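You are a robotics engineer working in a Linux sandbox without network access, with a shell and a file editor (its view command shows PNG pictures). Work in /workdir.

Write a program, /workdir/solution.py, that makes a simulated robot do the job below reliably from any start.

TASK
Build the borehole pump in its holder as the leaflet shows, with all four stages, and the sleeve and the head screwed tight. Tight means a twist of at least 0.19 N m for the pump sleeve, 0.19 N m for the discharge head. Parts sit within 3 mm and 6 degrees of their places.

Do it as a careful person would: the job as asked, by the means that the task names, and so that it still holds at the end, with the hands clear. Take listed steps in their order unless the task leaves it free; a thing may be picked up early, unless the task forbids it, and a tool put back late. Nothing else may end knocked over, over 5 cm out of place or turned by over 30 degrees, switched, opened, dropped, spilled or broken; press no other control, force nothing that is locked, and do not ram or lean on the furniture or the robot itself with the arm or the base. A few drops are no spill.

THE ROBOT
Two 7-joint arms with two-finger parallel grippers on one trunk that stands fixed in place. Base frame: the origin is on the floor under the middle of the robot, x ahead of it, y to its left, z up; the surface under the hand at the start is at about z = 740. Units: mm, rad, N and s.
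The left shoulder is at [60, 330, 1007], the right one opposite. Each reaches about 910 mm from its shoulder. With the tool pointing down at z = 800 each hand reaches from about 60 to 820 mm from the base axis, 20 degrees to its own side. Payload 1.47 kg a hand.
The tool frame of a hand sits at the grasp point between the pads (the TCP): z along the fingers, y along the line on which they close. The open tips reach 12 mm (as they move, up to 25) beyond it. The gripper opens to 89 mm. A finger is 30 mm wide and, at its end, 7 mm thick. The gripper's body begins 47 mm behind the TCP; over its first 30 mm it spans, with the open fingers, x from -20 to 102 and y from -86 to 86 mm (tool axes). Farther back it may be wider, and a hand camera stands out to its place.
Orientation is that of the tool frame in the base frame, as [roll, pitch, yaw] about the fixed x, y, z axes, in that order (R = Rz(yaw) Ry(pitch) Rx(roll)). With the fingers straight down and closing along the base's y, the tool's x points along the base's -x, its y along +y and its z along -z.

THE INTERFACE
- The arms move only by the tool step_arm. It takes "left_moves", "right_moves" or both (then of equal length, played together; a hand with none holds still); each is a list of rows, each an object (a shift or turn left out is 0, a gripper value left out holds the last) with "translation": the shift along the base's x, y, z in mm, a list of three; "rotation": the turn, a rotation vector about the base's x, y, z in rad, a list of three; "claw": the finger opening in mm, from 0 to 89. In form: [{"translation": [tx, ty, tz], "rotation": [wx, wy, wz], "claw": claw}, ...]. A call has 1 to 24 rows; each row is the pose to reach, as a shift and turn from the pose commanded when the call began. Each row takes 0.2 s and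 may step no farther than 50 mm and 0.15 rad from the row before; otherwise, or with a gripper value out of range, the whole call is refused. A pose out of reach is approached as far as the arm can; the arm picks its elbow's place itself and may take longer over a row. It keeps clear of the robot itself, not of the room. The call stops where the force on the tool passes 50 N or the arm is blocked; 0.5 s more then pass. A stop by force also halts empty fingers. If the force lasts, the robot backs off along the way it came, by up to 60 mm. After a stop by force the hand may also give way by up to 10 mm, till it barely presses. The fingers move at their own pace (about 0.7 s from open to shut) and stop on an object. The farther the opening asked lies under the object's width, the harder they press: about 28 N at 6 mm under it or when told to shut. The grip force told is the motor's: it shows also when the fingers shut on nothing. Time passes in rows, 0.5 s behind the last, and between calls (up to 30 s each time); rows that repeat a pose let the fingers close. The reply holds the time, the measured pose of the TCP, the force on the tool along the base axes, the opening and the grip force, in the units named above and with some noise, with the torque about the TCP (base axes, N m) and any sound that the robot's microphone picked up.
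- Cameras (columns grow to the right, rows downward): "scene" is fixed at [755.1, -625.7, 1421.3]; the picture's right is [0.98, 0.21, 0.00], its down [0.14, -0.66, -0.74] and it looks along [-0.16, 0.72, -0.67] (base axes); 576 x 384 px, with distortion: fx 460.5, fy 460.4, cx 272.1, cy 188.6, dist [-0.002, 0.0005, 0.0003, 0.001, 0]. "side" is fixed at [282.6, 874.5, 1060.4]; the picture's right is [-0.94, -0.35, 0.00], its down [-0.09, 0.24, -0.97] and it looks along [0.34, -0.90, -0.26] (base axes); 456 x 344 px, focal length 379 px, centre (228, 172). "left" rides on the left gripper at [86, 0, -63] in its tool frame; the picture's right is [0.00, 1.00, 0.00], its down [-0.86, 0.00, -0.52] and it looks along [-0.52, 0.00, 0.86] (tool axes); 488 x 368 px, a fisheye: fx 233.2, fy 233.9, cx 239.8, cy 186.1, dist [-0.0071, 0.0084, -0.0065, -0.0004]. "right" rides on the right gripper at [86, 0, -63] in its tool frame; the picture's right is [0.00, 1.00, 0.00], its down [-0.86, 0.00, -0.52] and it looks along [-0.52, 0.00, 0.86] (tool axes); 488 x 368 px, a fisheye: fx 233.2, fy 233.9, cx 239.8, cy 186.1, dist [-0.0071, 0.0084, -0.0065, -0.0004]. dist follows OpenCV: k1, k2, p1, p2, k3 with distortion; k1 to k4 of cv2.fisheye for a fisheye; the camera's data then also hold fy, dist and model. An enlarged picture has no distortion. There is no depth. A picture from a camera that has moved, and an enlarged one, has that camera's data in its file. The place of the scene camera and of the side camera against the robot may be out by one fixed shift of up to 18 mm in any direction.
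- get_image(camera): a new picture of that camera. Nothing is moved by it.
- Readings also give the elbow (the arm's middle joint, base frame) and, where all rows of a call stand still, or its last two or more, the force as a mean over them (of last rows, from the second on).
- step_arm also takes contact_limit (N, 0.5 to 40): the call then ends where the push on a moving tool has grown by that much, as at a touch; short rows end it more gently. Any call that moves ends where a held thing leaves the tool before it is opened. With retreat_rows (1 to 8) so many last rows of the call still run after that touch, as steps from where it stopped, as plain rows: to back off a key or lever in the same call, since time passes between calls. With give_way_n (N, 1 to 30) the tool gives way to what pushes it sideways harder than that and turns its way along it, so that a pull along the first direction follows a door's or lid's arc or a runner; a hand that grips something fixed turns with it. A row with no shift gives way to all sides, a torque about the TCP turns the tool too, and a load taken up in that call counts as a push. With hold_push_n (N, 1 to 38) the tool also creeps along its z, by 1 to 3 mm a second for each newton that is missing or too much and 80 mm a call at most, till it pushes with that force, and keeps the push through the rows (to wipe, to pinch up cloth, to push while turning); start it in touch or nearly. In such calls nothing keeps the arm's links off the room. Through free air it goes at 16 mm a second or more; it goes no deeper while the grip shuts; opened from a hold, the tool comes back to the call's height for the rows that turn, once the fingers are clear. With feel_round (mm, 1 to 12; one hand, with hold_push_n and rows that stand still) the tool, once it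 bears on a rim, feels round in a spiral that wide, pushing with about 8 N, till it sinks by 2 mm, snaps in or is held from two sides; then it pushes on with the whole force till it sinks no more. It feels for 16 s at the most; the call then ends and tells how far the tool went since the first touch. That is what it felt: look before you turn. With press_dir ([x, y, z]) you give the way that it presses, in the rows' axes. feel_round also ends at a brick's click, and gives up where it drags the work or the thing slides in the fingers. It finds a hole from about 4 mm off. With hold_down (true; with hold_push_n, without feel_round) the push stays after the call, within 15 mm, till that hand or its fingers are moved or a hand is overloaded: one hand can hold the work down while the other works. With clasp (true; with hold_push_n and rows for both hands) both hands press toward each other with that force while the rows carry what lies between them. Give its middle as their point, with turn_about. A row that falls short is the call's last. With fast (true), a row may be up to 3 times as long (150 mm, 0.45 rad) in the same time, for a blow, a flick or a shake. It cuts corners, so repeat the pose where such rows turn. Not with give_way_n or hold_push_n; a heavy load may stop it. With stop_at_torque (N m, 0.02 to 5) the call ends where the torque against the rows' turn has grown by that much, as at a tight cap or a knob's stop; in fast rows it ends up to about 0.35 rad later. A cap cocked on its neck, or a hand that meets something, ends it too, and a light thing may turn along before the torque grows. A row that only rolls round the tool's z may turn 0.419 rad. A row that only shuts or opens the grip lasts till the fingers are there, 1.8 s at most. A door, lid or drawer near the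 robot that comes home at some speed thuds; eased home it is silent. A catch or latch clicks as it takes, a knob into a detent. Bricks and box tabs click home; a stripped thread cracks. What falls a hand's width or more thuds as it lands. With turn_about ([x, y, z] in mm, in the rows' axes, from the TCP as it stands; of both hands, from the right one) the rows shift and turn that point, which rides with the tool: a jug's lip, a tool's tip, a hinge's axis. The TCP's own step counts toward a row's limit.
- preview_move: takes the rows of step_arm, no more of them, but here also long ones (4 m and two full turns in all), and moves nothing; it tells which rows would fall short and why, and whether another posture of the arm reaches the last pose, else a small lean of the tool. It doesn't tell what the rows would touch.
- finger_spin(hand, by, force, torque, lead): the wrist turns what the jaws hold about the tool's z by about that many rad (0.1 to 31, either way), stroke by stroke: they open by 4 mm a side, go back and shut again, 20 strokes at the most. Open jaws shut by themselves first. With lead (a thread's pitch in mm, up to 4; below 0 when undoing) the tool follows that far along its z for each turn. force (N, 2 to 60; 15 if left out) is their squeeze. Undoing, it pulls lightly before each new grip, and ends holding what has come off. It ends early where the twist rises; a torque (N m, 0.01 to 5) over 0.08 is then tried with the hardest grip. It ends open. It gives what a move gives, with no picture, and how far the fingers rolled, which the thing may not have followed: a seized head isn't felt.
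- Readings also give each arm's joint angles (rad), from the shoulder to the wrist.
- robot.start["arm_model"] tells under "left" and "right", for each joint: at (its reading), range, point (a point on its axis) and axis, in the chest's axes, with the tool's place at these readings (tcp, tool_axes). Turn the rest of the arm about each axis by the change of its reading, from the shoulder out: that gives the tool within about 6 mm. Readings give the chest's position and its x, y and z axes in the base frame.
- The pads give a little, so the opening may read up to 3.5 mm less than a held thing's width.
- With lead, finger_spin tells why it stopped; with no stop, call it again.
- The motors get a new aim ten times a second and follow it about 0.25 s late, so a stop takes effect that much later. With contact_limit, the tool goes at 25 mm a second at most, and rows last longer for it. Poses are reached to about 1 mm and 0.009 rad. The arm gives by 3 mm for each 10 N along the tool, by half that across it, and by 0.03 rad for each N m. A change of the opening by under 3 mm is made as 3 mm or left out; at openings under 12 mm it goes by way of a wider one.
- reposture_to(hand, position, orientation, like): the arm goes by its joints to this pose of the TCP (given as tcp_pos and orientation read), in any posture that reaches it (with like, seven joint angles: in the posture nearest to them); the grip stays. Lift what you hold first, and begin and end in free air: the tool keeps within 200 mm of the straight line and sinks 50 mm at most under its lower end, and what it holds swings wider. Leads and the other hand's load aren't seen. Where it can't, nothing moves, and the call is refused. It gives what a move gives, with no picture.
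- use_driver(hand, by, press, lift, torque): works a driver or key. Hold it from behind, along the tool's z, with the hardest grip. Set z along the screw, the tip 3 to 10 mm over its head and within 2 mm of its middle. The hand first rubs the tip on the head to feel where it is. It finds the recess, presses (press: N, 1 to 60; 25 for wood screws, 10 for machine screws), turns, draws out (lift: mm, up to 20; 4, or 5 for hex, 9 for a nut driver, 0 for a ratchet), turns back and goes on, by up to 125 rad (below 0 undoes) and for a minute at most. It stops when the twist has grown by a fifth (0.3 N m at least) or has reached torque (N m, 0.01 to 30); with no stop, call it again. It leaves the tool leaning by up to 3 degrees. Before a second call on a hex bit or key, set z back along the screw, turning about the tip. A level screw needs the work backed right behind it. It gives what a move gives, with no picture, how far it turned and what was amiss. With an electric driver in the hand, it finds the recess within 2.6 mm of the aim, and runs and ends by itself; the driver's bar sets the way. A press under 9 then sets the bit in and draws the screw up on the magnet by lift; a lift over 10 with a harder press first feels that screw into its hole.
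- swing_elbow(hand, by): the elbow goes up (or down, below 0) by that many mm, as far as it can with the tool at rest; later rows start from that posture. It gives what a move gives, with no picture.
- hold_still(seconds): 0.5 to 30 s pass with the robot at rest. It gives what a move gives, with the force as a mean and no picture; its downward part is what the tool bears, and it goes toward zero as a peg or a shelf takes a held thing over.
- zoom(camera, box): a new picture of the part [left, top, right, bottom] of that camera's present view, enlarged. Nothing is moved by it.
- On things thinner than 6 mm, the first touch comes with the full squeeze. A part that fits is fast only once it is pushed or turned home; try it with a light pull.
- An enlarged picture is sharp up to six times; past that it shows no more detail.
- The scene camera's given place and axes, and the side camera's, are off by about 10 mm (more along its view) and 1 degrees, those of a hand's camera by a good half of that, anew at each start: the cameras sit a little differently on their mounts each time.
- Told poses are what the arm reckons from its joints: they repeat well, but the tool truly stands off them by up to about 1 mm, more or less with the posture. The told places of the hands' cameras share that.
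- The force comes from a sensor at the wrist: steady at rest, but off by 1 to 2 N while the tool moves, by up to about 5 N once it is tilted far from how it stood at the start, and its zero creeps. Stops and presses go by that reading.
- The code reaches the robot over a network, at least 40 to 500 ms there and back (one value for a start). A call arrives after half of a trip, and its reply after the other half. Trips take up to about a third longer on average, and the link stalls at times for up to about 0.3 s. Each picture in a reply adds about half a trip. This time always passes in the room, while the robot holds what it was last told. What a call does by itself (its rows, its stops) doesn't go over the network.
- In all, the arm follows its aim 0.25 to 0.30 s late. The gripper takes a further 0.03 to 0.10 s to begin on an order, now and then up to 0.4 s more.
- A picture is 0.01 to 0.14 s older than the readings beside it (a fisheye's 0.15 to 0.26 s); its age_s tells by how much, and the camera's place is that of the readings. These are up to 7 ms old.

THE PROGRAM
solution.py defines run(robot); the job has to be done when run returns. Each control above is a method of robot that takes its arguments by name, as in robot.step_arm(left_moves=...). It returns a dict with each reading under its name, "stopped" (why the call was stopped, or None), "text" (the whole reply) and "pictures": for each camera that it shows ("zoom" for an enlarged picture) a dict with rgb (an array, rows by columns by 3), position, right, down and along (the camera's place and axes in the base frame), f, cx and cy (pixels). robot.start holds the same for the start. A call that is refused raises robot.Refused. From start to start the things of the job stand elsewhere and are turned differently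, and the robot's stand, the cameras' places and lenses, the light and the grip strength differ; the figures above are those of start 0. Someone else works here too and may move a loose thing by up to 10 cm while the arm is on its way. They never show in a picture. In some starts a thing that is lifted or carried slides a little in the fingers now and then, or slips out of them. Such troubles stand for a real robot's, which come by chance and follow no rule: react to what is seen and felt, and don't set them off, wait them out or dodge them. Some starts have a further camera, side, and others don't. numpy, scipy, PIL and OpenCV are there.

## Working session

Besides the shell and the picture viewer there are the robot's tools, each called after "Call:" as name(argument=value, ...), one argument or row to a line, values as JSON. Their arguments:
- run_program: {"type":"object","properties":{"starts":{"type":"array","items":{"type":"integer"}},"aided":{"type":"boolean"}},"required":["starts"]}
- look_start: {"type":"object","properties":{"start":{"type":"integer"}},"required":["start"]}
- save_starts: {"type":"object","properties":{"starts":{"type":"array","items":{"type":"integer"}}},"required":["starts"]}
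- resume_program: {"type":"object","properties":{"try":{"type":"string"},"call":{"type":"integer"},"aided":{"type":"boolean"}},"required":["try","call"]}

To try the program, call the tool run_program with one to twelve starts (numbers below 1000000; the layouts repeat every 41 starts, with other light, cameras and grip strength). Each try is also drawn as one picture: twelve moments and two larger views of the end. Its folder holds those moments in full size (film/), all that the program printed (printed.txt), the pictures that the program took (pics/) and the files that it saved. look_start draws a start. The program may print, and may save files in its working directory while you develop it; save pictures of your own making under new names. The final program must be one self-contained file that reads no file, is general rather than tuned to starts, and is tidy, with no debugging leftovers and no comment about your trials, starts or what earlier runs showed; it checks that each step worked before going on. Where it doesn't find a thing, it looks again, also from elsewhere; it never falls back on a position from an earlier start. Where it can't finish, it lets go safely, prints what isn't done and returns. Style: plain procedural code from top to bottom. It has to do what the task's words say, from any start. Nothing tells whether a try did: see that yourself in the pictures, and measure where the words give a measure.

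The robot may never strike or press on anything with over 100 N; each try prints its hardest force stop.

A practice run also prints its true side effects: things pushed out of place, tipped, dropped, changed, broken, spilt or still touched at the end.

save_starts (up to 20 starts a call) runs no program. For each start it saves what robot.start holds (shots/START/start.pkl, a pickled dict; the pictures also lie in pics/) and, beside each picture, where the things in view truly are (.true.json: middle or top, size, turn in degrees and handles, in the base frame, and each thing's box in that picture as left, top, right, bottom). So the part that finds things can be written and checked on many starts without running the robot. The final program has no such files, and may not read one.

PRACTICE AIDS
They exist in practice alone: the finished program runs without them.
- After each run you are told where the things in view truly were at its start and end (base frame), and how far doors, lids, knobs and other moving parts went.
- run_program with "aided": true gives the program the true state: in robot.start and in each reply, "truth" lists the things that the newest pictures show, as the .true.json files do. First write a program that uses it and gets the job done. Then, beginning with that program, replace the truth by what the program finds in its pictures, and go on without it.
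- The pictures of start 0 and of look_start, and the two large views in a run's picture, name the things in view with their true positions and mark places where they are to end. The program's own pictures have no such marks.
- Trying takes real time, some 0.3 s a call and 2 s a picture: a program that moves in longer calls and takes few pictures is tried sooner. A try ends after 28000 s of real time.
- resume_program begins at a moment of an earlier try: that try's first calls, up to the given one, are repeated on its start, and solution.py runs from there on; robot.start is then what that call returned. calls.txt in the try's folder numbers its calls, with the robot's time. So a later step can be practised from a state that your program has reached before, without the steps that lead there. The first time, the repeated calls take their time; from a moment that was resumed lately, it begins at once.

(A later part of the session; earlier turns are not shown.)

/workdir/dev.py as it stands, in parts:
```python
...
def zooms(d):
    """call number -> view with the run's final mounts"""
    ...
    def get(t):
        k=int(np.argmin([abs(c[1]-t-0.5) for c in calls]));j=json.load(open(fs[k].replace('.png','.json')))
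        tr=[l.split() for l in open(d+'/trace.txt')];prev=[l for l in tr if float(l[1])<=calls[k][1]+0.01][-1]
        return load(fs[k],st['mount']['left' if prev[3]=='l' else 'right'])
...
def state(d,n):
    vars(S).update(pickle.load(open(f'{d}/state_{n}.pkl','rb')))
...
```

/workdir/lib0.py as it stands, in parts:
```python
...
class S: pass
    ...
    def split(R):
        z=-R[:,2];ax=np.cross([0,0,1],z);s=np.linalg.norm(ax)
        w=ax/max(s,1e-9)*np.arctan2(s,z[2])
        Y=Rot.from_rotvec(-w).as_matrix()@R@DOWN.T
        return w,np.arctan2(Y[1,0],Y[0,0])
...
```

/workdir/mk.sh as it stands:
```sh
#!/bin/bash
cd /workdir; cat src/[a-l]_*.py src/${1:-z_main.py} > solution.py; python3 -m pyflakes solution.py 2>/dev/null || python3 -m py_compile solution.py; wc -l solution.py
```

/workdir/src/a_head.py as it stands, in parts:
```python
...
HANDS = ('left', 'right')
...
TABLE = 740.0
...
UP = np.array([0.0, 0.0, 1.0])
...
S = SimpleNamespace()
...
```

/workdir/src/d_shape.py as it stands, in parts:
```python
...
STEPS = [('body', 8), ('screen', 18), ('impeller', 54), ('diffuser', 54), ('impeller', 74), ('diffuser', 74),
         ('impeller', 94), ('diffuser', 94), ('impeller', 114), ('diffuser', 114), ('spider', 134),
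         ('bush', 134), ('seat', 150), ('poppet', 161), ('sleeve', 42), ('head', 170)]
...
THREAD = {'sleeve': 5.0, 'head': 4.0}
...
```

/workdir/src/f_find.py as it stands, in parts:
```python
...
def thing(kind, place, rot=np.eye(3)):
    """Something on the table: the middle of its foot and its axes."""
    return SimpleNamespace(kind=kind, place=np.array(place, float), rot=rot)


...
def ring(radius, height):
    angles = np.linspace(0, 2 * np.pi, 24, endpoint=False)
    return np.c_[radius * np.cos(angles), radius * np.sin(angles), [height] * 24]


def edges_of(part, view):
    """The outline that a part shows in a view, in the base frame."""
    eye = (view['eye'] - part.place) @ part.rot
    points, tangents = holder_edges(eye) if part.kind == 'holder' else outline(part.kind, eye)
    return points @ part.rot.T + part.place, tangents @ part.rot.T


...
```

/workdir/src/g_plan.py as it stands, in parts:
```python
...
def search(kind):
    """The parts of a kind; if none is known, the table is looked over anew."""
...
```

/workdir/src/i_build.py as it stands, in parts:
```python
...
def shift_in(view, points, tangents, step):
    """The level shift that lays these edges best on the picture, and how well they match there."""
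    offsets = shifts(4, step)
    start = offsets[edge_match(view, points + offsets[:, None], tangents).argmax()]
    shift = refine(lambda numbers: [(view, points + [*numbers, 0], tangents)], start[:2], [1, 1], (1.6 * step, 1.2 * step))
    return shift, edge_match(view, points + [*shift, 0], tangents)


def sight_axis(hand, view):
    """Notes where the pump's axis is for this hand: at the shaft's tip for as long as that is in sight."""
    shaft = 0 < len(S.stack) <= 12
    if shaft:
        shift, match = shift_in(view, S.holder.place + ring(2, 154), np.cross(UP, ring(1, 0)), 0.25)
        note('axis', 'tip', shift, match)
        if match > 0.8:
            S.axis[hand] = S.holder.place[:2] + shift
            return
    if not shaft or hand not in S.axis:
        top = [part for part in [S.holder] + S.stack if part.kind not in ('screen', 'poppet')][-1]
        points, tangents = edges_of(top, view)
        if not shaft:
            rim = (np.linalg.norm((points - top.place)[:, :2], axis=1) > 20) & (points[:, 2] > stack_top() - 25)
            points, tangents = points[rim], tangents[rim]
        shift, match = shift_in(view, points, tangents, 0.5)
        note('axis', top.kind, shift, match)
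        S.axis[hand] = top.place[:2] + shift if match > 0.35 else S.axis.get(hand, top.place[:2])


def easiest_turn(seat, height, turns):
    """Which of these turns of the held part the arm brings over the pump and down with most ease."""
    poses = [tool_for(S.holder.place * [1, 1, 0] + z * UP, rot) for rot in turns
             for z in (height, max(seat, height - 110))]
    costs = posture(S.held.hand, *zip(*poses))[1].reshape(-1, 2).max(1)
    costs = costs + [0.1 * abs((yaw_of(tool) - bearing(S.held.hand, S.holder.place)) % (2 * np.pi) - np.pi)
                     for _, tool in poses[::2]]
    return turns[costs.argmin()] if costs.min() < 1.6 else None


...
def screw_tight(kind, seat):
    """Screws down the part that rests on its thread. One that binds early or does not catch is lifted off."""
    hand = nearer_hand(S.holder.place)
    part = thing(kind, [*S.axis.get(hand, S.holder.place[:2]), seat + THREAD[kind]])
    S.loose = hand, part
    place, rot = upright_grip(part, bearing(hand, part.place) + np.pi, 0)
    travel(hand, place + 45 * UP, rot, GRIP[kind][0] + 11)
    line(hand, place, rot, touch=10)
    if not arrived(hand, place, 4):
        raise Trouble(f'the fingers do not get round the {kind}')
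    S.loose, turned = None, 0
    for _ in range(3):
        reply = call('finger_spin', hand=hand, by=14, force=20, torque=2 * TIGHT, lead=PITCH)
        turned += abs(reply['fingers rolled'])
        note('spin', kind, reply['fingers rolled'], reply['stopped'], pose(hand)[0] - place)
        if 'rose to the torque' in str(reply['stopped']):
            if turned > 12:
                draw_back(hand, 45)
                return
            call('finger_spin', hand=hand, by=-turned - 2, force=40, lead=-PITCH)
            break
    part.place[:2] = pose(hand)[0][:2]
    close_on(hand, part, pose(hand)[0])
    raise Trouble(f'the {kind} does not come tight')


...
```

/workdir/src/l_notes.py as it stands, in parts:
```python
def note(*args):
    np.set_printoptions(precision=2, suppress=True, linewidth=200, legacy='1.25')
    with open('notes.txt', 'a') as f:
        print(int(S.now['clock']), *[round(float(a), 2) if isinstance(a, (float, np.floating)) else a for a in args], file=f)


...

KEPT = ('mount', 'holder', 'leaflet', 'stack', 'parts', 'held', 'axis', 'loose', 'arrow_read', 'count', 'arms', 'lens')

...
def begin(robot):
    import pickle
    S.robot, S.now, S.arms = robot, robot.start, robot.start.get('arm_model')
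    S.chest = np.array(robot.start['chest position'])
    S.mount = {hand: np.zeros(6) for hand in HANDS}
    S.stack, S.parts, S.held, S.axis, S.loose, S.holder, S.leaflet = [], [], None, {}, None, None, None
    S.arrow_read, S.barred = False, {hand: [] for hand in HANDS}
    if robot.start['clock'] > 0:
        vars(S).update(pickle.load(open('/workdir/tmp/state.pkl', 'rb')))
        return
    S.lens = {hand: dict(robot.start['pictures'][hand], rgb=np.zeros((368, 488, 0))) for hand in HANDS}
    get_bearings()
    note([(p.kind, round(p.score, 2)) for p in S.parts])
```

Call:
resume_program(
  try="040_start99",
  call=434,
  aided=true,
)

```text
start 99: the program ran to its end; ended at 805 s after 5 calls; force stops 0; side effects: none; picture: runs/044_start99/film.png
truly, at the start (base frame, mm): inlet body middle [878.0, -80.0, 813.0], turned 21.0 degrees; inlet screen middle [510.0, 362.0, 752.0], turned 58.0 degrees; stage impeller middle [563.0, 508.0, 749.0], turned -131.0 degrees; stage diffuser middle [614.0, -73.0, 750.0], turned 117.0 degrees; stage impeller middle [703.0, 230.0, 749.0], turned -45.0 degrees; stage diffuser middle [351.0, -205.0, 750.0], turned -112.0 degrees; stage impeller middle [749.0, 10.0, 749.0], turned -36.0 degrees; stage diffuser middle [697.0, -249.0, 750.0], turned 121.0 degrees; stage impeller middle [573.0, 278.0, 749.0], turned -167.0 degrees; stage diffuser middle [526.0, 19.0, 750.0], turned 76.0 degrees; bearing spider middle [528.0, 176.0, 748.0], turned -157.0 degrees; flanged shaft bush middle [696.0, 395.0, 752.0], turned 126.0 degrees; valve seat middle [541.0, -155.0, 749.0], turned 174.0 degrees; valve poppet middle [399.0, 17.0, 754.0], turned -170.0 degrees; pump sleeve middle [741.0, 111.0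, 769.0], turned -110.0 degrees; discharge head middle [737.0, -114.0, 762.0], turned -79.0 degrees
truly, at the end (base frame, mm): inlet body middle [620.0, 80.0, 821.0], turned -91.0 degrees; inlet screen middle [620.0, 80.0, 770.0], turned 111.0 degrees; stage impeller middle [620.0, 80.0, 803.0], turned -90.0 degrees; stage diffuser middle [620.0, 80.0, 824.0], turned -136.0 degrees; stage impeller middle [620.0, 80.0, 823.0], turned 28.0 degrees; stage diffuser middle [620.0, 80.0, 864.0], turned -18.0 degrees; stage impeller middle [620.0, 80.0, 863.0], turned -28.0 degrees; stage diffuser middle [620.0, 80.0, 844.0], turned -136.0 degrees; stage impeller middle [620.0, 80.0, 843.0], turned -91.0 degrees; stage diffuser middle [620.0, 80.0, 804.0], turned 80.0 degrees; bearing spider middle [620.0, 80.0, 882.0], turned -107.0 degrees; flanged shaft bush middle [620.0, 80.0, 886.0], turned -173.0 degrees; valve seat middle [620.0, 80.0, 899.0], turned -76.0 degrees; valve poppet middle [620.0, 80.0, 915.0], turned -61.0 degrees; pump sleeve middle [620.0, 80.0, 850.0], turned -61.0 degrees; discharge head middle [619.0, 80.0, 937.0], turned -5.0 degrees
```

```bash
cd /workdir; cat runs/044_start99/notes.txt | cut -c1-560
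```

```text
785 start head [622.0, 82.0, 939.0] 5 -4.0 [620.9  82.  949. ] 58.0 [-0.5, 0.5, -0.7] [-0.04, 0.0, 0.01]
802 None ['clock: 802.6', "right joints allow a turn about the tool's z of: [3.142, -3.491]", 'the right tool went since the first touch: [-0.2, -0.1, -2.2]']
802 felt head [620.0, 81.0, 937.0] 13 -5.0 [620.9  81.8 947.1] 57.6 [-1.5, -1.9, 4.2] [-0.22, 0.04, -0.07]
805 open head [619.0, 80.0, 937.0] 13 -5.0 [620.1  80.7 946.9] 68.4 [0.0, 0.5, -0.2] [-0.1, -0.01, -0.02]
```

```bash
cd /workdir; python3 - <<'EOF'
def sub(f,a,b):
    s=open(f).read(); assert s.count(a)==1,(f,a,s.count(a)); open(f,'w').write(s.replace(a,b))
s=open('src/i_build.py').read()
a=s.index('def sight_axis');b=s.index('def easiest_turn')
s=s[:a]+'''def sight_axis(hand, view):
    """Where this hand has to bring the next part. The shaft's tip tells that best while it is in sight."""
    tips = S.tips[hand]
    if 0 < len(S.stack) <= 12:
        shift, match = shift_in(view, S.holder.place + ring(2, 154), np.cross(UP, ring(1, 0)), 0.25)
        note('axis', 'tip', shift, match)
        if match > 0.8:
            tips.append(S.holder.place[:2] + shift)
        if tips:
            return tips[-1]
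    top = [part for part in [S.holder] + S.stack if part.kind not in ('screen', 'sleeve')][-1]
    shift, match = shift_in(view, *edges_of(top, view), 0.5)
    note('axis', top.kind, shift, match, np.mean(tips, 0) - top.place[:2] if tips else None)
    seen = top.place[:2] + shift * (match > 0.35)
    return (seen + np.mean(tips, 0)) / 2 if tips and top.kind == 'poppet' else seen


'''+s[b:]
open('src/i_build.py','w').write(s)
sub('src/i_build.py','''        sight_axis(hand, view)
        axis = S.axis[hand]
''','''        axis = sight_axis(hand, view)
''')
sub('src/i_build.py','[*S.axis.get(hand, S.holder.place[:2]), seat + THREAD[kind]]','[*np.mean(S.tips[hand] or [S.holder.place[:2]], 0), seat + THREAD[kind]]')
sub('src/l_notes.py',"'held', 'axis', 'loose'","'held', 'tips', 'loose'")
sub('src/l_notes.py',"S.held, S.axis, S.loose, S.holder, S.leaflet = [], [], None, {}, None","S.held, S.tips, S.loose, S.holder, S.leaflet = [], [], None, {hand: [] for hand in HANDS}, None")
EOF
grep -n "S.axis" src/*.py; ./mk.sh
cat > t1.py <<'EOF'
from dev import *
import re
vec=lambda l:np.array([float(x) for x in re.search(r'\[(.*?)\]',l).group(1).split()])
E={'sleeve':[],'head':[]}
for d in sorted(glob.glob('runs/040_start*')):
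    ns=sorted(int(f.split('_')[-1][:-4]) for f in glob.glob(d+'/state_*.pkl'))
    Z=zooms(d);L=open(d+'/notes.txt').readlines();tr=[l.split() for l in open(d+'/trace.txt')]
    state(d,ns[1])
    for kind,word,n in (('sleeve','axis seat',14),('head','axis sleeve',15)):
        l=[l for l in L if word in l][-1]
        t=int(l.split()[0]);v=Z(t);hand='left' if [x for x in tr if float(x[1])<=t+1][-1][3]=='l' else 'right'
        S.tips={hand:[S.holder.place[:2]+vec(m) for m in L if 'axis tip' in m and [x for x in tr if float(x[1])<=int(m.split()[0])+1][-1][3]==hand[0]]}
        S.stack=[thing(k,[*S.holder.place[:2],TABLE+z]) for k,z in STEPS[:n]]
        true=vec(l)+np.mean([vec(m)[:2] for m in L if 'spin '+kind in m][:2],0)
        E[kind].append(sight_axis(hand,v)-S.holder.place[:2]-true)
for k in E: print(k,np.array(E[k]).T,np.mean(E[k],0),np.std(E[k],0))
EOF
python3 t1.py
```

```text
1554 solution.py
sleeve [[ 0.21  1.62  0.39  1.87  1.63  1.08  2.13  0.85  1.79  1.82  2.29  0.58]
 [ 0.55 -0.7  -1.1  -0.11  0.19 -1.04 -0.64 -0.75 -0.31 -0.25 -0.91 -1.05]] [ 1.36 -0.51] [0.67 0.51]
head [[-0.6   0.59  1.04  0.68  1.02  0.22 -0.49 -0.3   2.14  0.8  -0.47  1.27]
 [-0.99 -0.78  0.18  0.62  1.54 -1.62  0.37 -1.36 -0.91  0.25  0.8  -0.03]] [ 0.49 -0.16] [0.81 0.92]
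```

Call:
run_program(
  starts=[220,223,224,225,227,228,229,231,232,234,235,236],
  aided=true,
)

```text
start 220: the program ran to its end; ended at 872 s after 486 calls; force stops 0; side effects: none; picture: runs/045_start220/film.png
truly, at the start (base frame, mm): inlet body middle [672.0, 220.0, 813.0], turned 139.0 degrees; inlet screen middle [697.0, 341.0, 752.0], turned -139.0 degrees; stage impeller middle [541.0, 264.0, 749.0], turned -146.0 degrees; stage diffuser middle [641.0, 83.0, 750.0], turned -129.0 degrees; stage impeller middle [443.0, 422.0, 749.0], turned -10.0 degrees; stage diffuser middle [523.0, 2.0, 750.0], turned -80.0 degrees; stage impeller middle [445.0, 356.0, 749.0], turned -111.0 degrees; stage diffuser middle [653.0, -81.0, 750.0], turned 98.0 degrees; stage impeller middle [492.0, 121.0, 749.0], turned -3.0 degrees; stage diffuser middle [769.0, -79.0, 750.0], turned 144.0 degrees; bearing spider middle [545.0, 335.0, 748.0], turned -97.0 degrees; flanged shaft bush middle [509.0, 195.0, 752.0], turned 90.0 degrees; valve seat middle [407.0, -213.0, 749.0], turned -30.0 degrees; valve poppet middle [697.0, 3.0, 754.0], turned 143.0 degrees; pump sleeve middle [593.0, -211.0, 769.0], turned -71.0 degrees; discharge head middle [722.0, -214.0, 762.0], turned 22.0 degrees
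truly, at the end (base frame, mm): inlet body middle [570.0, 129.0, 821.0], turned 92.0 degrees; inlet screen middle [570.0, 130.0, 770.0], turned -60.0 degrees; stage impeller middle [570.0, 129.0, 823.0], turned -28.0 degrees; stage diffuser middle [571.0, 129.0, 804.0], turned -144.0 degrees; stage impeller middle [570.0, 130.0, 843.0], turned -148.0 degrees; stage diffuser middle [570.0, 129.0, 824.0], turned 42.0 degrees; stage impeller middle [570.0, 130.0, 863.0], turned 91.0 degrees; stage diffuser middle [570.0, 129.0, 864.0], turned -153.0 degrees; stage impeller middle [570.0, 129.0, 803.0], turned -28.0 degrees; stage diffuser middle [570.0, 129.0, 844.0], turned -169.0 degrees; bearing spider middle [570.0, 129.0, 882.0], turned -19.0 degrees; flanged shaft bush middle [570.0, 129.0, 886.0], turned 102.0 degrees; valve seat middle [570.0, 129.0, 899.0], turned 78.0 degrees; valve poppet middle [570.0, 129.0, 915.0], turned -141.0 degrees; pump sleeve middle [570.0, 129.0, 850.0], turned -25.0 degrees; discharge head middle [570.0, 129.0, 932.0], turned 143.0 degrees
Trying again: the diffuser was not gripped.
The pump is built, with the sleeve and the head screwed tight.

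start 223: the program ran to its end; ended at 842 s after 460 calls; force stops 0; side effects: none; picture: runs/045_start223/film.png
truly, at the start (base frame, mm): inlet body middle [771.0, 190.0, 813.0], turned -50.0 degrees; inlet screen middle [669.0, 188.0, 752.0], turned 66.0 degrees; stage impeller middle [600.0, -53.0, 749.0], turned -24.0 degrees; stage diffuser middle [655.0, -333.0, 750.0], turned -166.0 degrees; stage impeller middle [546.0, 68.0, 749.0], turned 123.0 degrees; stage diffuser middle [543.0, -168.0, 750.0], turned -72.0 degrees; stage impeller middle [491.0, 136.0, 749.0], turned -169.0 degrees; stage diffuser middle [870.0, -121.0, 750.0], turned 173.0 degrees; stage impeller middle [676.0, 348.0, 749.0], turned -71.0 degrees; stage diffuser middle [530.0, -248.0, 750.0], turned 158.0 degrees; bearing spider middle [591.0, 378.0, 748.0], turned -153.0 degrees; flanged shaft bush middle [802.0, 415.0, 752.0], turned 179.0 degrees; valve seat middle [502.0, -66.0, 749.0], turned 33.0 degrees; valve poppet middle [801.0, -260.0, 754.0], turned 160.0 degrees; pump sleeve middle [739.0, -80.0, 769.0], turned 76.0 degrees; discharge head middle [701.0, -248.0, 762.0], turned 61.0 degrees
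truly, at the end (base frame, mm): inlet body middle [670.0, 29.0, 821.0], turned -91.0 degrees; inlet screen middle [670.0, 29.0, 770.0], turned 137.0 degrees; stage impeller middle [670.0, 29.0, 803.0], turned 90.0 degrees; stage diffuser middle [671.0, 29.0, 824.0], turned -61.0 degrees; stage impeller middle [670.0, 29.0, 823.0], turned -150.0 degrees; stage diffuser middle [670.0, 30.0, 804.0], turned -43.0 degrees; stage impeller middle [670.0, 29.0, 863.0], turned -92.0 degrees; stage diffuser middle [670.0, 29.0, 864.0], turned -112.0 degrees; stage impeller middle [670.0, 29.0, 843.0], turned 29.0 degrees; stage diffuser middle [671.0, 29.0, 844.0], turned -114.0 degrees; bearing spider middle [670.0, 30.0, 882.0], turned -95.0 degrees; flanged shaft bush middle [670.0, 30.0, 886.0], turned 172.0 degrees; valve seat middle [670.0, 30.0, 899.0], turned 139.0 degrees; valve poppet middle [670.0, 30.0, 915.0], turned -142.0 degrees; pump sleeve middle [670.0, 29.0, 850.0], turned -70.0 degrees; discharge head middle [670.0, 29.0, 932.0], turned 163.0 degrees
The pump is built, with the sleeve and the head screwed tight.

start 224: the program ran to its end; ended at 861 s after 464 calls; force stops 0; side effects: none; picture: runs/045_start224/film.png
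truly, at the start (base frame, mm): inlet body middle [334.0, 132.0, 813.0], turned 140.0 degrees; inlet screen middle [653.0, 262.0, 752.0], turned 153.0 degrees; stage impeller middle [557.0, 442.0, 749.0], turned 106.0 degrees; stage diffuser middle [732.0, 46.0, 750.0], turned -127.0 degrees; stage impeller middle [563.0, 216.0, 749.0], turned 127.0 degrees; stage diffuser middle [363.0, 33.0, 750.0], turned 36.0 degrees; stage impeller middle [462.0, 198.0, 749.0], turned 2.0 degrees; stage diffuser middle [797.0, -99.0, 750.0], turned 158.0 degrees; stage impeller middle [340.0, 313.0, 749.0], turned 111.0 degrees; stage diffuser middle [513.0, -205.0, 750.0], turned -138.0 degrees; bearing spider middle [721.0, 375.0, 748.0], turned -153.0 degrees; flanged shaft bush middle [622.0, 148.0, 752.0], turned -129.0 degrees; valve seat middle [626.0, -313.0, 749.0], turned -143.0 degrees; valve poppet middle [681.0, -191.0, 754.0], turned -35.0 degrees; pump sleeve middle [452.0, 30.0, 769.0], turned -164.0 degrees; discharge head middle [587.0, -47.0, 762.0], turned -165.0 degrees
truly, at the end (base frame, mm): inlet body middle [570.0, 79.0, 821.0], turned 89.0 degrees; inlet screen middle [570.0, 79.0, 770.0], turned -129.0 degrees; stage impeller middle [570.0, 79.0, 803.0], turned -151.0 degrees; stage diffuser middle [570.0, 79.0, 844.0], turned -83.0 degrees; stage impeller middle [570.0, 79.0, 823.0], turned -153.0 degrees; stage diffuser middle [570.0, 79.0, 824.0], turned 141.0 degrees; stage impeller middle [570.0, 79.0, 843.0], turned 87.0 degrees; stage diffuser middle [570.0, 79.0, 864.0], turned -173.0 degrees; stage impeller middle [570.0, 79.0, 863.0], turned -151.0 degrees; stage diffuser middle [570.0, 79.0, 804.0], turned -21.0 degrees; bearing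 spider middle [570.0, 79.0, 882.0], turned -95.0 degrees; flanged shaft bush middle [570.0, 79.0, 886.0], turned 174.0 degrees; valve seat middle [570.0, 79.0, 899.0], turned -9.0 degrees; valve poppet middle [570.0, 79.0, 915.0], turned 99.0 degrees; pump sleeve middle [570.0, 79.0, 850.0], turned -32.0 degrees; discharge head middle [570.0, 79.0, 932.0], turned -62.0 degrees
The pump is built, with the sleeve and the head screwed tight.

start 225: the program ran to its end; ended at 1093 s after 480 calls; force stops 0; side effects: none; picture: runs/045_start225/film.png
truly, at the start (base frame, mm): inlet body middle [606.0, 345.0, 813.0], turned -56.0 degrees; inlet screen middle [687.0, 482.0, 752.0], turned -12.0 degrees; stage impeller middle [713.0, 332.0, 749.0], turned 24.0 degrees; stage diffuser middle [628.0, 27.0, 750.0], turned -5.0 degrees; stage impeller middle [443.0, 527.0, 749.0], turned -167.0 degrees; stage diffuser middle [498.0, 194.0, 750.0], turned -160.0 degrees; stage impeller middle [453.0, 420.0, 749.0], turned 70.0 degrees; stage diffuser middle [812.0, -28.0, 750.0], turned 2.0 degrees; stage impeller middle [421.0, 116.0, 749.0], turned 132.0 degrees; stage diffuser middle [510.0, -10.0, 750.0], turned -42.0 degrees; bearing spider middle [444.0, 281.0, 748.0], turned -69.0 degrees; flanged shaft bush middle [366.0, 216.0, 752.0], turned 122.0 degrees; valve seat middle [525.0, -90.0, 749.0], turned -85.0 degrees; valve poppet middle [708.0, -51.0, 754.0], turned 44.0 degrees; pump sleeve middle [753.0, 78.0, 769.0], turned 88.0 degrees; discharge head middle [672.0, 191.0, 762.0], turned 178.0 degrees
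truly, at the end (base frame, mm): inlet body middle [570.0, 179.0, 821.0], turned -91.0 degrees; inlet screen middle [570.0, 179.0, 770.0], turned 48.0 degrees; stage impeller middle [570.0, 179.0, 803.0], turned 89.0 degrees; stage diffuser middle [570.0, 179.0, 804.0], turned 98.0 degrees; stage impeller middle [570.0, 179.0, 823.0], turned -150.0 degrees; stage diffuser middle [570.0, 179.0, 844.0], turned 5.0 degrees; stage impeller middle [570.0, 179.0, 863.0], turned 151.0 degrees; stage impeller middle [570.0, 179.0, 843.0], turned -150.0 degrees; stage diffuser middle [570.0, 179.0, 824.0], turned 83.0 degrees; bearing spider middle [570.0, 179.0, 882.0], turned 21.0 degrees; flanged shaft bush middle [570.0, 180.0, 886.0], turned -129.0 degrees; valve seat middle [570.0, 179.0, 899.0], turned 35.0 degrees; valve poppet middle [570.0, 179.0, 915.0], turned 92.0 degrees; pump sleeve middle [570.0, 179.0, 850.0], turned -5.0 degrees; discharge head middle [570.0, 179.0, 932.0], turned -167.0 degrees
Trying again: the diffuser was not gripped.
The pump is built, with the sleeve and the head screwed tight.

start 227: the program ran to its end; ended at 943 s after 464 calls; force stops 0; side effects: none; picture: runs/045_start227/film.png
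truly, at the start (base frame, mm): inlet body middle [700.0, 179.0, 813.0], turned 15.0 degrees; inlet screen middle [685.0, -44.0, 752.0], turned 117.0 degrees; stage impeller middle [499.0, -44.0, 749.0], turned -85.0 degrees; stage diffuser middle [703.0, -322.0, 750.0], turned 48.0 degrees; stage impeller middle [592.0, 325.0, 749.0], turned 91.0 degrees; stage diffuser middle [408.0, -147.0, 750.0], turned -112.0 degrees; stage impeller middle [605.0, 207.0, 749.0], turned -74.0 degrees; stage diffuser middle [555.0, -393.0, 750.0], turned -121.0 degrees; stage impeller middle [528.0, 133.0, 749.0], turned 150.0 degrees; stage diffuser middle [419.0, 22.0, 750.0], turned -151.0 degrees; bearing spider middle [500.0, 56.0, 748.0], turned -107.0 degrees; flanged shaft bush middle [693.0, 302.0, 752.0], turned -31.0 degrees; valve seat middle [531.0, -307.0, 749.0], turned 59.0 degrees; valve poppet middle [608.0, -279.0, 754.0], turned -140.0 degrees; pump sleeve middle [711.0, -154.0, 769.0], turned 113.0 degrees; discharge head middle [567.0, -128.0, 762.0], turned 39.0 degrees
truly, at the end (base frame, mm): inlet body middle [570.0, -20.0, 821.0], turned 90.0 degrees; inlet screen middle [570.0, -20.0, 770.0], turned -139.0 degrees; stage impeller middle [570.0, -20.0, 803.0], turned 91.0 degrees; stage diffuser middle [571.0, -20.0, 804.0], turned 172.0 degrees; stage impeller middle [570.0, -20.0, 863.0], turned 152.0 degrees; stage diffuser middle [570.0, -21.0, 864.0], turned -124.0 degrees; stage impeller middle [570.0, -21.0, 823.0], turned 32.0 degrees; stage diffuser middle [570.0, -21.0, 824.0], turned 17.0 degrees; stage impeller middle [570.0, -21.0, 843.0], turned -148.0 degrees; stage diffuser middle [570.0, -20.0, 844.0], turned -45.0 degrees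; bearing spider middle [570.0, -21.0, 882.0], turned -120.0 degrees; flanged shaft bush middle [570.0, -20.0, 886.0], turned 40.0 degrees; valve seat middle [570.0, -21.0, 899.0], turned -180.0 degrees; valve poppet middle [570.0, -21.0, 915.0], turned -17.0 degrees; pump sleeve middle [570.0, -20.0, 850.0], turned 42.0 degrees; discharge head middle [570.0, -20.0, 932.0], turned 113.0 degrees
The pump is built, with the sleeve and the head screwed tight.

start 228: the program ran to its end; ended at 1048 s after 582 calls; force stops 0; side effects: none; picture: runs/045_start228/film.png
truly, at the start (base frame, mm): inlet body middle [558.0, 187.0, 813.0], turned -179.0 degrees; inlet screen middle [530.0, 345.0, 752.0], turned -73.0 degrees; stage impeller middle [645.0, 289.0, 749.0], turned 140.0 degrees; stage diffuser middle [716.0, -77.0, 750.0], turned -7.0 degrees; stage impeller middle [528.0, 47.0, 749.0], turned 163.0 degrees; stage diffuser middle [724.0, 47.0, 750.0], turned 140.0 degrees; stage impeller middle [484.0, -94.0, 749.0], turned 180.0 degrees; stage diffuser middle [624.0, -302.0, 750.0], turned 0.0 degrees; stage impeller middle [724.0, 254.0, 749.0], turned -158.0 degrees; stage diffuser middle [753.0, -168.0, 750.0], turned 128.0 degrees; bearing spider middle [654.0, 409.0, 748.0], turned -177.0 degrees; flanged shaft bush middle [412.0, 220.0, 752.0], turned 67.0 degrees; valve seat middle [658.0, -181.0, 749.0], turned 174.0 degrees; valve poppet middle [837.0, -49.0, 754.0], turned -26.0 degrees; pump sleeve middle [357.0, -79.0, 769.0], turned 4.0 degrees; discharge head middle [572.0, -99.0, 762.0], turned 98.0 degrees
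truly, at the end (base frame, mm): inlet body middle [620.0, 29.0, 821.0], turned -88.0 degrees; inlet screen middle [620.0, 29.0, 770.0], turned -12.0 degrees; stage impeller middle [620.0, 29.0, 823.0], turned -147.0 degrees; stage diffuser middle [620.0, 29.0, 844.0], turned -78.0 degrees; stage impeller middle [620.0, 29.0, 803.0], turned 152.0 degrees; stage diffuser middle [621.0, 29.0, 804.0], turned -159.0 degrees; stage impeller middle [620.0, 29.0, 863.0], turned -88.0 degrees; stage diffuser middle [621.0, 29.0, 824.0], turned 122.0 degrees; stage impeller middle [620.0, 29.0, 843.0], turned -87.0 degrees; stage diffuser middle [620.0, 29.0, 864.0], turned -140.0 degrees; bearing spider middle [620.0, 30.0, 882.0], turned -115.0 degrees; flanged shaft bush middle [620.0, 30.0, 886.0], turned 26.0 degrees; valve seat middle [620.0, 30.0, 899.0], turned -77.0 degrees; valve poppet middle [621.0, 30.0, 915.0], turned -25.0 degrees; pump sleeve middle [620.0, 29.0, 850.0], turned 137.0 degrees; discharge head middle [620.0, 29.0, 932.0], turned -165.0 degrees
Trying again: the body sits askew in the fingers.
Trying again: the body does not go onto its seat.
Trying again: the impeller slipped out of the fingers.
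The pump is built, with the sleeve and the head screwed tight.

start 229: the program ran to its end; ended at 920 s after 488 calls; force stops 0; side effects: none; picture: runs/045_start229/film.png
truly, at the start (base frame, mm): inlet body middle [650.0, 60.0, 813.0], turned -143.0 degrees; inlet screen middle [712.0, 219.0, 752.0], turned -33.0 degrees; stage impeller middle [425.0, 100.0, 749.0], turned 23.0 degrees; stage diffuser middle [516.0, 88.0, 750.0], turned 45.0 degrees; stage impeller middle [592.0, 361.0, 749.0], turned -63.0 degrees; stage diffuser middle [569.0, -339.0, 750.0], turned 88.0 degrees; stage impeller middle [670.0, 141.0, 749.0], turned -6.0 degrees; stage diffuser middle [615.0, -141.0, 750.0], turned -92.0 degrees; stage impeller middle [472.0, -15.0, 749.0], turned -166.0 degrees; stage diffuser middle [722.0, -260.0, 750.0], turned 41.0 degrees; bearing spider middle [514.0, 177.0, 748.0], turned 170.0 degrees; flanged shaft bush middle [523.0, 380.0, 752.0], turned -144.0 degrees; valve seat middle [395.0, -274.0, 749.0], turned 125.0 degrees; valve poppet middle [538.0, -110.0, 754.0], turned -26.0 degrees; pump sleeve middle [712.0, -118.0, 769.0], turned 151.0 degrees; discharge head middle [624.0, -232.0, 762.0], turned 0.0 degrees
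truly, at the end (base frame, mm): inlet body middle [570.0, -21.0, 821.0], turned -91.0 degrees; inlet screen middle [569.0, -21.0, 770.0], turned 43.0 degrees; stage impeller middle [570.0, -21.0, 863.0], turned 88.0 degrees; stage diffuser middle [570.0, -21.0, 804.0], turned 109.0 degrees; stage impeller middle [570.0, -21.0, 843.0], turned -32.0 degrees; stage diffuser middle [570.0, -21.0, 824.0], turned -150.0 degrees; stage impeller middle [570.0, -21.0, 823.0], turned 85.0 degrees; stage diffuser middle [570.0, -21.0, 864.0], turned -19.0 degrees; stage impeller middle [570.0, -21.0, 803.0], turned -91.0 degrees; stage diffuser middle [570.0, -21.0, 844.0], turned 161.0 degrees; bearing spider middle [570.0, -21.0, 882.0], turned -105.0 degrees; flanged shaft bush middle [570.0, -21.0, 886.0], turned -91.0 degrees; valve seat middle [570.0, -21.0, 899.0], turned 170.0 degrees; valve poppet middle [569.0, -21.0, 915.0], turned 155.0 degrees; pump sleeve middle [570.0, -21.0, 850.0], turned 69.0 degrees; discharge head middle [570.0, -21.0, 932.0], turned 116.0 degrees
Trying again: the sleeve slipped out of the fingers.
The pump is built, with the sleeve and the head screwed tight.

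start 231: the program ran to its end; ended at 587 s after 414 calls; force stops 0; side effects: none; picture: runs/045_start231/film.png
truly, at the start (base frame, mm): inlet body middle [464.0, 261.0, 813.0], turned -114.0 degrees; inlet screen middle [696.0, 189.0, 752.0], turned -12.0 degrees; stage impeller middle [357.0, 329.0, 749.0], turned 53.0 degrees; stage diffuser middle [695.0, 281.0, 750.0], turned -41.0 degrees; stage impeller middle [427.0, 517.0, 749.0], turned -17.0 degrees; stage diffuser middle [564.0, -238.0, 750.0], turned -21.0 degrees; stage impeller middle [606.0, 26.0, 749.0], turned -170.0 degrees; stage diffuser middle [325.0, 73.0, 750.0], turned 91.0 degrees; stage impeller middle [521.0, 359.0, 749.0], turned -125.0 degrees; stage diffuser middle [465.0, 140.0, 750.0], turned -1.0 degrees; bearing spider middle [348.0, 433.0, 748.0], turned 151.0 degrees; flanged shaft bush middle [629.0, 340.0, 752.0], turned 147.0 degrees; valve seat middle [756.0, -128.0, 749.0], turned 12.0 degrees; valve poppet middle [503.0, 25.0, 754.0], turned -157.0 degrees; pump sleeve middle [754.0, 67.0, 769.0], turned -41.0 degrees; discharge head middle [507.0, -115.0, 762.0], turned -147.0 degrees
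truly, at the end (base frame, mm): inlet body middle [570.0, 179.0, 821.0], turned -90.0 degrees; inlet screen middle [574.0, 180.0, 790.0], turned 75.0 degrees; stage impeller middle [357.0, 329.0, 749.0], turned 53.0 degrees; stage diffuser middle [695.0, 281.0, 750.0], turned -41.0 degrees; stage impeller middle [427.0, 517.0, 749.0], turned -17.0 degrees; stage diffuser middle [564.0, -238.0, 750.0], turned -21.0 degrees; stage impeller middle [606.0, 26.0, 749.0], turned -170.0 degrees; stage diffuser middle [325.0, 73.0, 750.0], turned 91.0 degrees; stage impeller middle [521.0, 359.0, 749.0], turned -125.0 degrees; stage diffuser middle [465.0, 140.0, 750.0], turned -1.0 degrees; bearing spider middle [348.0, 433.0, 748.0], turned 151.0 degrees; flanged shaft bush middle [629.0, 340.0, 752.0], turned 147.0 degrees; valve seat middle [756.0, -128.0, 749.0], turned 12.0 degrees; valve poppet middle [503.0, 25.0, 754.0], turned -157.0 degrees; pump sleeve middle [754.0, 67.0, 769.0], turned -41.0 degrees; discharge head middle [507.0, -115.0, 762.0], turned -147.0 degrees
Trying again: the screen is not found.
Trying again: the screen is no longer where it was.
Trying again: the screen is no longer where it was.
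Trying again: the screen is no longer where it was.
Trying again: the screen is no longer where it was.
Stopped: the screen could not be built in. Not done: screen, impeller, diffuser, impeller, diffuser, impeller, diffuser, impeller, diffuser, spider, bush, seat, poppet, sleeve, head

start 232: the program ran to its end; ended at 1030 s after 560 calls; force stops 0; side effects: none; picture: runs/045_start232/film.png
truly, at the start (base frame, mm): inlet body middle [854.0, -90.0, 813.0], turned -141.0 degrees; inlet screen middle [451.0, 50.0, 752.0], turned -107.0 degrees; stage impeller middle [681.0, 118.0, 749.0], turned 66.0 degrees; stage diffuser middle [656.0, 50.0, 750.0], turned -177.0 degrees; stage impeller middle [471.0, 139.0, 749.0], turned -134.0 degrees; stage diffuser middle [556.0, -189.0, 750.0], turned 152.0 degrees; stage impeller middle [505.0, 280.0, 749.0], turned 4.0 degrees; stage diffuser middle [745.0, 28.0, 750.0], turned 62.0 degrees; stage impeller middle [419.0, 265.0, 749.0], turned -68.0 degrees; stage diffuser middle [441.0, -102.0, 750.0], turned -104.0 degrees; bearing spider middle [736.0, 320.0, 748.0], turned -4.0 degrees; flanged shaft bush middle [405.0, 114.0, 752.0], turned 156.0 degrees; valve seat middle [654.0, -336.0, 749.0], turned -47.0 degrees; valve poppet middle [717.0, -189.0, 754.0], turned -117.0 degrees; pump sleeve middle [620.0, 251.0, 769.0], turned -26.0 degrees; discharge head middle [546.0, -26.0, 762.0], turned 127.0 degrees
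truly, at the end (base frame, mm): inlet body middle [570.0, 80.0, 821.0], turned -88.0 degrees; inlet screen middle [570.0, 79.0, 770.0], turned -42.0 degrees; stage impeller middle [570.0, 80.0, 823.0], turned 150.0 degrees; stage diffuser middle [570.0, 80.0, 804.0], turned 141.0 degrees; stage impeller middle [570.0, 80.0, 803.0], turned -29.0 degrees; stage diffuser middle [570.0, 81.0, 844.0], turned -88.0 degrees; stage impeller middle [570.0, 80.0, 843.0], turned 91.0 degrees; stage diffuser middle [570.0, 80.0, 864.0], turned 92.0 degrees; stage impeller middle [570.0, 80.0, 863.0], turned 32.0 degrees; stage diffuser middle [570.0, 80.0, 824.0], turned 16.0 degrees; bearing spider middle [570.0, 80.0, 882.0], turned 56.0 degrees; flanged shaft bush middle [570.0, 80.0, 886.0], turned -109.0 degrees; valve seat middle [570.0, 81.0, 899.0], turned 82.0 degrees; valve poppet middle [570.0, 81.0, 915.0], turned 21.0 degrees; pump sleeve middle [570.0, 80.0, 850.0], turned -28.0 degrees; discharge head middle [570.0, 80.0, 932.0], turned -158.0 degrees
Trying again: the screen slipped out of the fingers.
Trying again: the seat slipped out of the fingers.
The pump is built, with the sleeve and the head screwed tight.

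start 234: the program ran to its end; ended at 852 s after 454 calls; force stops 0; side effects: none; picture: runs/045_start234/film.png
truly, at the start (base frame, mm): inlet body middle [485.0, -57.0, 813.0], turned 126.0 degrees; inlet screen middle [593.0, 242.0, 752.0], turned -65.0 degrees; stage impeller middle [487.0, 227.0, 749.0], turned -66.0 degrees; stage diffuser middle [368.0, 32.0, 750.0], turned -23.0 degrees; stage impeller middle [656.0, 94.0, 749.0], turned 141.0 degrees; stage diffuser middle [656.0, -140.0, 750.0], turned -9.0 degrees; stage impeller middle [401.0, 132.0, 749.0], turned -150.0 degrees; stage diffuser middle [603.0, -444.0, 750.0], turned -156.0 degrees; stage impeller middle [469.0, 44.0, 749.0], turned 80.0 degrees; stage diffuser middle [531.0, -268.0, 750.0], turned 23.0 degrees; bearing spider middle [499.0, 317.0, 748.0], turned 41.0 degrees; flanged shaft bush middle [493.0, 149.0, 752.0], turned 32.0 degrees; valve seat middle [354.0, -85.0, 749.0], turned 139.0 degrees; valve poppet middle [673.0, -63.0, 754.0], turned 158.0 degrees; pump sleeve middle [693.0, -276.0, 769.0], turned 19.0 degrees; discharge head middle [520.0, -184.0, 762.0], turned -99.0 degrees
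truly, at the end (base frame, mm): inlet body middle [570.0, -21.0, 821.0], turned 91.0 degrees; inlet screen middle [570.0, -20.0, 770.0], turned 9.0 degrees; stage impeller middle [570.0, -20.0, 843.0], turned 32.0 degrees; stage diffuser middle [571.0, -21.0, 844.0], turned 81.0 degrees; stage impeller middle [570.0, -21.0, 823.0], turned -149.0 degrees; stage diffuser middle [570.0, -21.0, 804.0], turned 99.0 degrees; stage impeller middle [570.0, -21.0, 863.0], turned 150.0 degrees; stage diffuser middle [570.0, -21.0, 864.0], turned -19.0 degrees; stage impeller middle [570.0, -21.0, 803.0], turned 151.0 degrees; stage diffuser middle [571.0, -21.0, 824.0], turned 141.0 degrees; bearing spider middle [570.0, -21.0, 882.0], turned 104.0 degrees; flanged shaft bush middle [570.0, -21.0, 886.0], turned 125.0 degrees; valve seat middle [570.0, -21.0, 899.0], turned -99.0 degrees; valve poppet middle [571.0, -22.0, 915.0], turned -94.0 degrees; pump sleeve middle [570.0, -21.0, 850.0], turned 31.0 degrees; discharge head middle [570.0, -21.0, 932.0], turned 19.0 degrees
The pump is built, with the sleeve and the head screwed tight.

start 235: the program ran to its end; ended at 903 s after 478 calls; force stops 0; side effects: none; picture: runs/045_start235/film.png
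truly, at the start (base frame, mm): inlet body middle [679.0, -25.0, 813.0], turned -64.0 degrees; inlet screen middle [731.0, 111.0, 752.0], turned 84.0 degrees; stage impeller middle [667.0, 217.0, 749.0], turned 131.0 degrees; stage diffuser middle [581.0, -78.0, 750.0], turned -160.0 degrees; stage impeller middle [389.0, 147.0, 749.0], turned -78.0 degrees; stage diffuser middle [429.0, -103.0, 750.0], turned 16.0 degrees; stage impeller middle [736.0, 226.0, 749.0], turned -83.0 degrees; stage diffuser middle [532.0, -154.0, 750.0], turned -100.0 degrees; stage impeller middle [515.0, 179.0, 749.0], turned -64.0 degrees; stage diffuser middle [644.0, 62.0, 750.0], turned 24.0 degrees; bearing spider middle [612.0, 364.0, 748.0], turned 169.0 degrees; flanged shaft bush middle [499.0, 103.0, 752.0], turned 55.0 degrees; valve seat middle [382.0, -272.0, 749.0], turned -80.0 degrees; valve poppet middle [456.0, 28.0, 754.0], turned 66.0 degrees; pump sleeve middle [776.0, -117.0, 769.0], turned 151.0 degrees; discharge head middle [607.0, -276.0, 762.0], turned 53.0 degrees
truly, at the end (base frame, mm): inlet body middle [570.0, 30.0, 821.0], turned -89.0 degrees; inlet screen middle [570.0, 30.0, 770.0], turned 106.0 degrees; stage impeller middle [570.0, 30.0, 823.0], turned 92.0 degrees; stage diffuser middle [571.0, 30.0, 824.0], turned -102.0 degrees; stage impeller middle [570.0, 30.0, 863.0], turned 31.0 degrees; stage diffuser middle [570.0, 30.0, 864.0], turned 138.0 degrees; stage impeller middle [570.0, 30.0, 843.0], turned 31.0 degrees; stage diffuser middle [570.0, 30.0, 844.0], turned 7.0 degrees; stage impeller middle [570.0, 30.0, 803.0], turned 32.0 degrees; stage diffuser middle [570.0, 30.0, 804.0], turned -3.0 degrees; bearing spider middle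 [570.0, 30.0, 882.0], turned -130.0 degrees; flanged shaft bush middle [570.0, 30.0, 886.0], turned 38.0 degrees; valve seat middle [570.0, 30.0, 899.0], turned -152.0 degrees; valve poppet middle [570.0, 30.0, 915.0], turned 173.0 degrees; pump sleeve middle [570.0, 30.0, 850.0], turned -64.0 degrees; discharge head middle [570.0, 30.0, 932.0], turned 174.0 degrees
Trying again: the impeller was not gripped.
The pump is built, with the sleeve and the head screwed tight.

start 236: the program ran to its end; ended at 869 s after 452 calls; force stops 0; side effects: none; picture: runs/045_start236/film.png
truly, at the start (base frame, mm): inlet body middle [379.0, 103.0, 813.0], turned -173.0 degrees; inlet screen middle [726.0, 191.0, 752.0], turned -98.0 degrees; stage impeller middle [461.0, 117.0, 749.0], turned 87.0 degrees; stage diffuser middle [446.0, 193.0, 750.0], turned 82.0 degrees; stage impeller middle [489.0, 38.0, 749.0], turned 10.0 degrees; stage diffuser middle [541.0, -45.0, 750.0], turned -100.0 degrees; stage impeller middle [585.0, 189.0, 749.0], turned 8.0 degrees; stage diffuser middle [721.0, 93.0, 750.0], turned -9.0 degrees; stage impeller middle [395.0, 264.0, 749.0], turned 91.0 degrees; stage diffuser middle [455.0, -95.0, 750.0], turned 40.0 degrees; bearing spider middle [510.0, 427.0, 748.0], turned 119.0 degrees; flanged shaft bush middle [544.0, 245.0, 752.0], turned 77.0 degrees; valve seat middle [612.0, -215.0, 749.0], turned 12.0 degrees; valve poppet middle [539.0, -163.0, 754.0], turned 119.0 degrees; pump sleeve middle [711.0, -135.0, 769.0], turned 177.0 degrees; discharge head middle [606.0, -314.0, 762.0], turned -8.0 degrees
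truly, at the end (base frame, mm): inlet body middle [570.0, 80.0, 821.0], turned -91.0 degrees; inlet screen middle [570.0, 80.0, 770.0], turned -20.0 degrees; stage impeller middle [570.0, 80.0, 843.0], turned 149.0 degrees; stage diffuser middle [570.0, 80.0, 844.0], turned -25.0 degrees; stage impeller middle [570.0, 80.0, 803.0], turned -30.0 degrees; stage diffuser middle [570.0, 80.0, 804.0], turned 3.0 degrees; stage impeller middle [570.0, 80.0, 823.0], turned -90.0 degrees; stage diffuser middle [570.0, 80.0, 864.0], turned 65.0 degrees; stage impeller middle [570.0, 80.0, 863.0], turned -31.0 degrees; stage diffuser middle [570.0, 80.0, 824.0], turned 159.0 degrees; bearing spider middle [570.0, 80.0, 882.0], turned 179.0 degrees; flanged shaft bush middle [570.0, 80.0, 886.0], turned 152.0 degrees; valve seat middle [569.0, 80.0, 899.0], turned 150.0 degrees; valve poppet middle [570.0, 81.0, 915.0], turned -137.0 degrees; pump sleeve middle [570.0, 80.0, 850.0], turned -31.0 degrees; discharge head middle [570.0, 80.0, 932.0], turned 127.0 degrees
The pump is built, with the sleeve and the head screwed tight.
```

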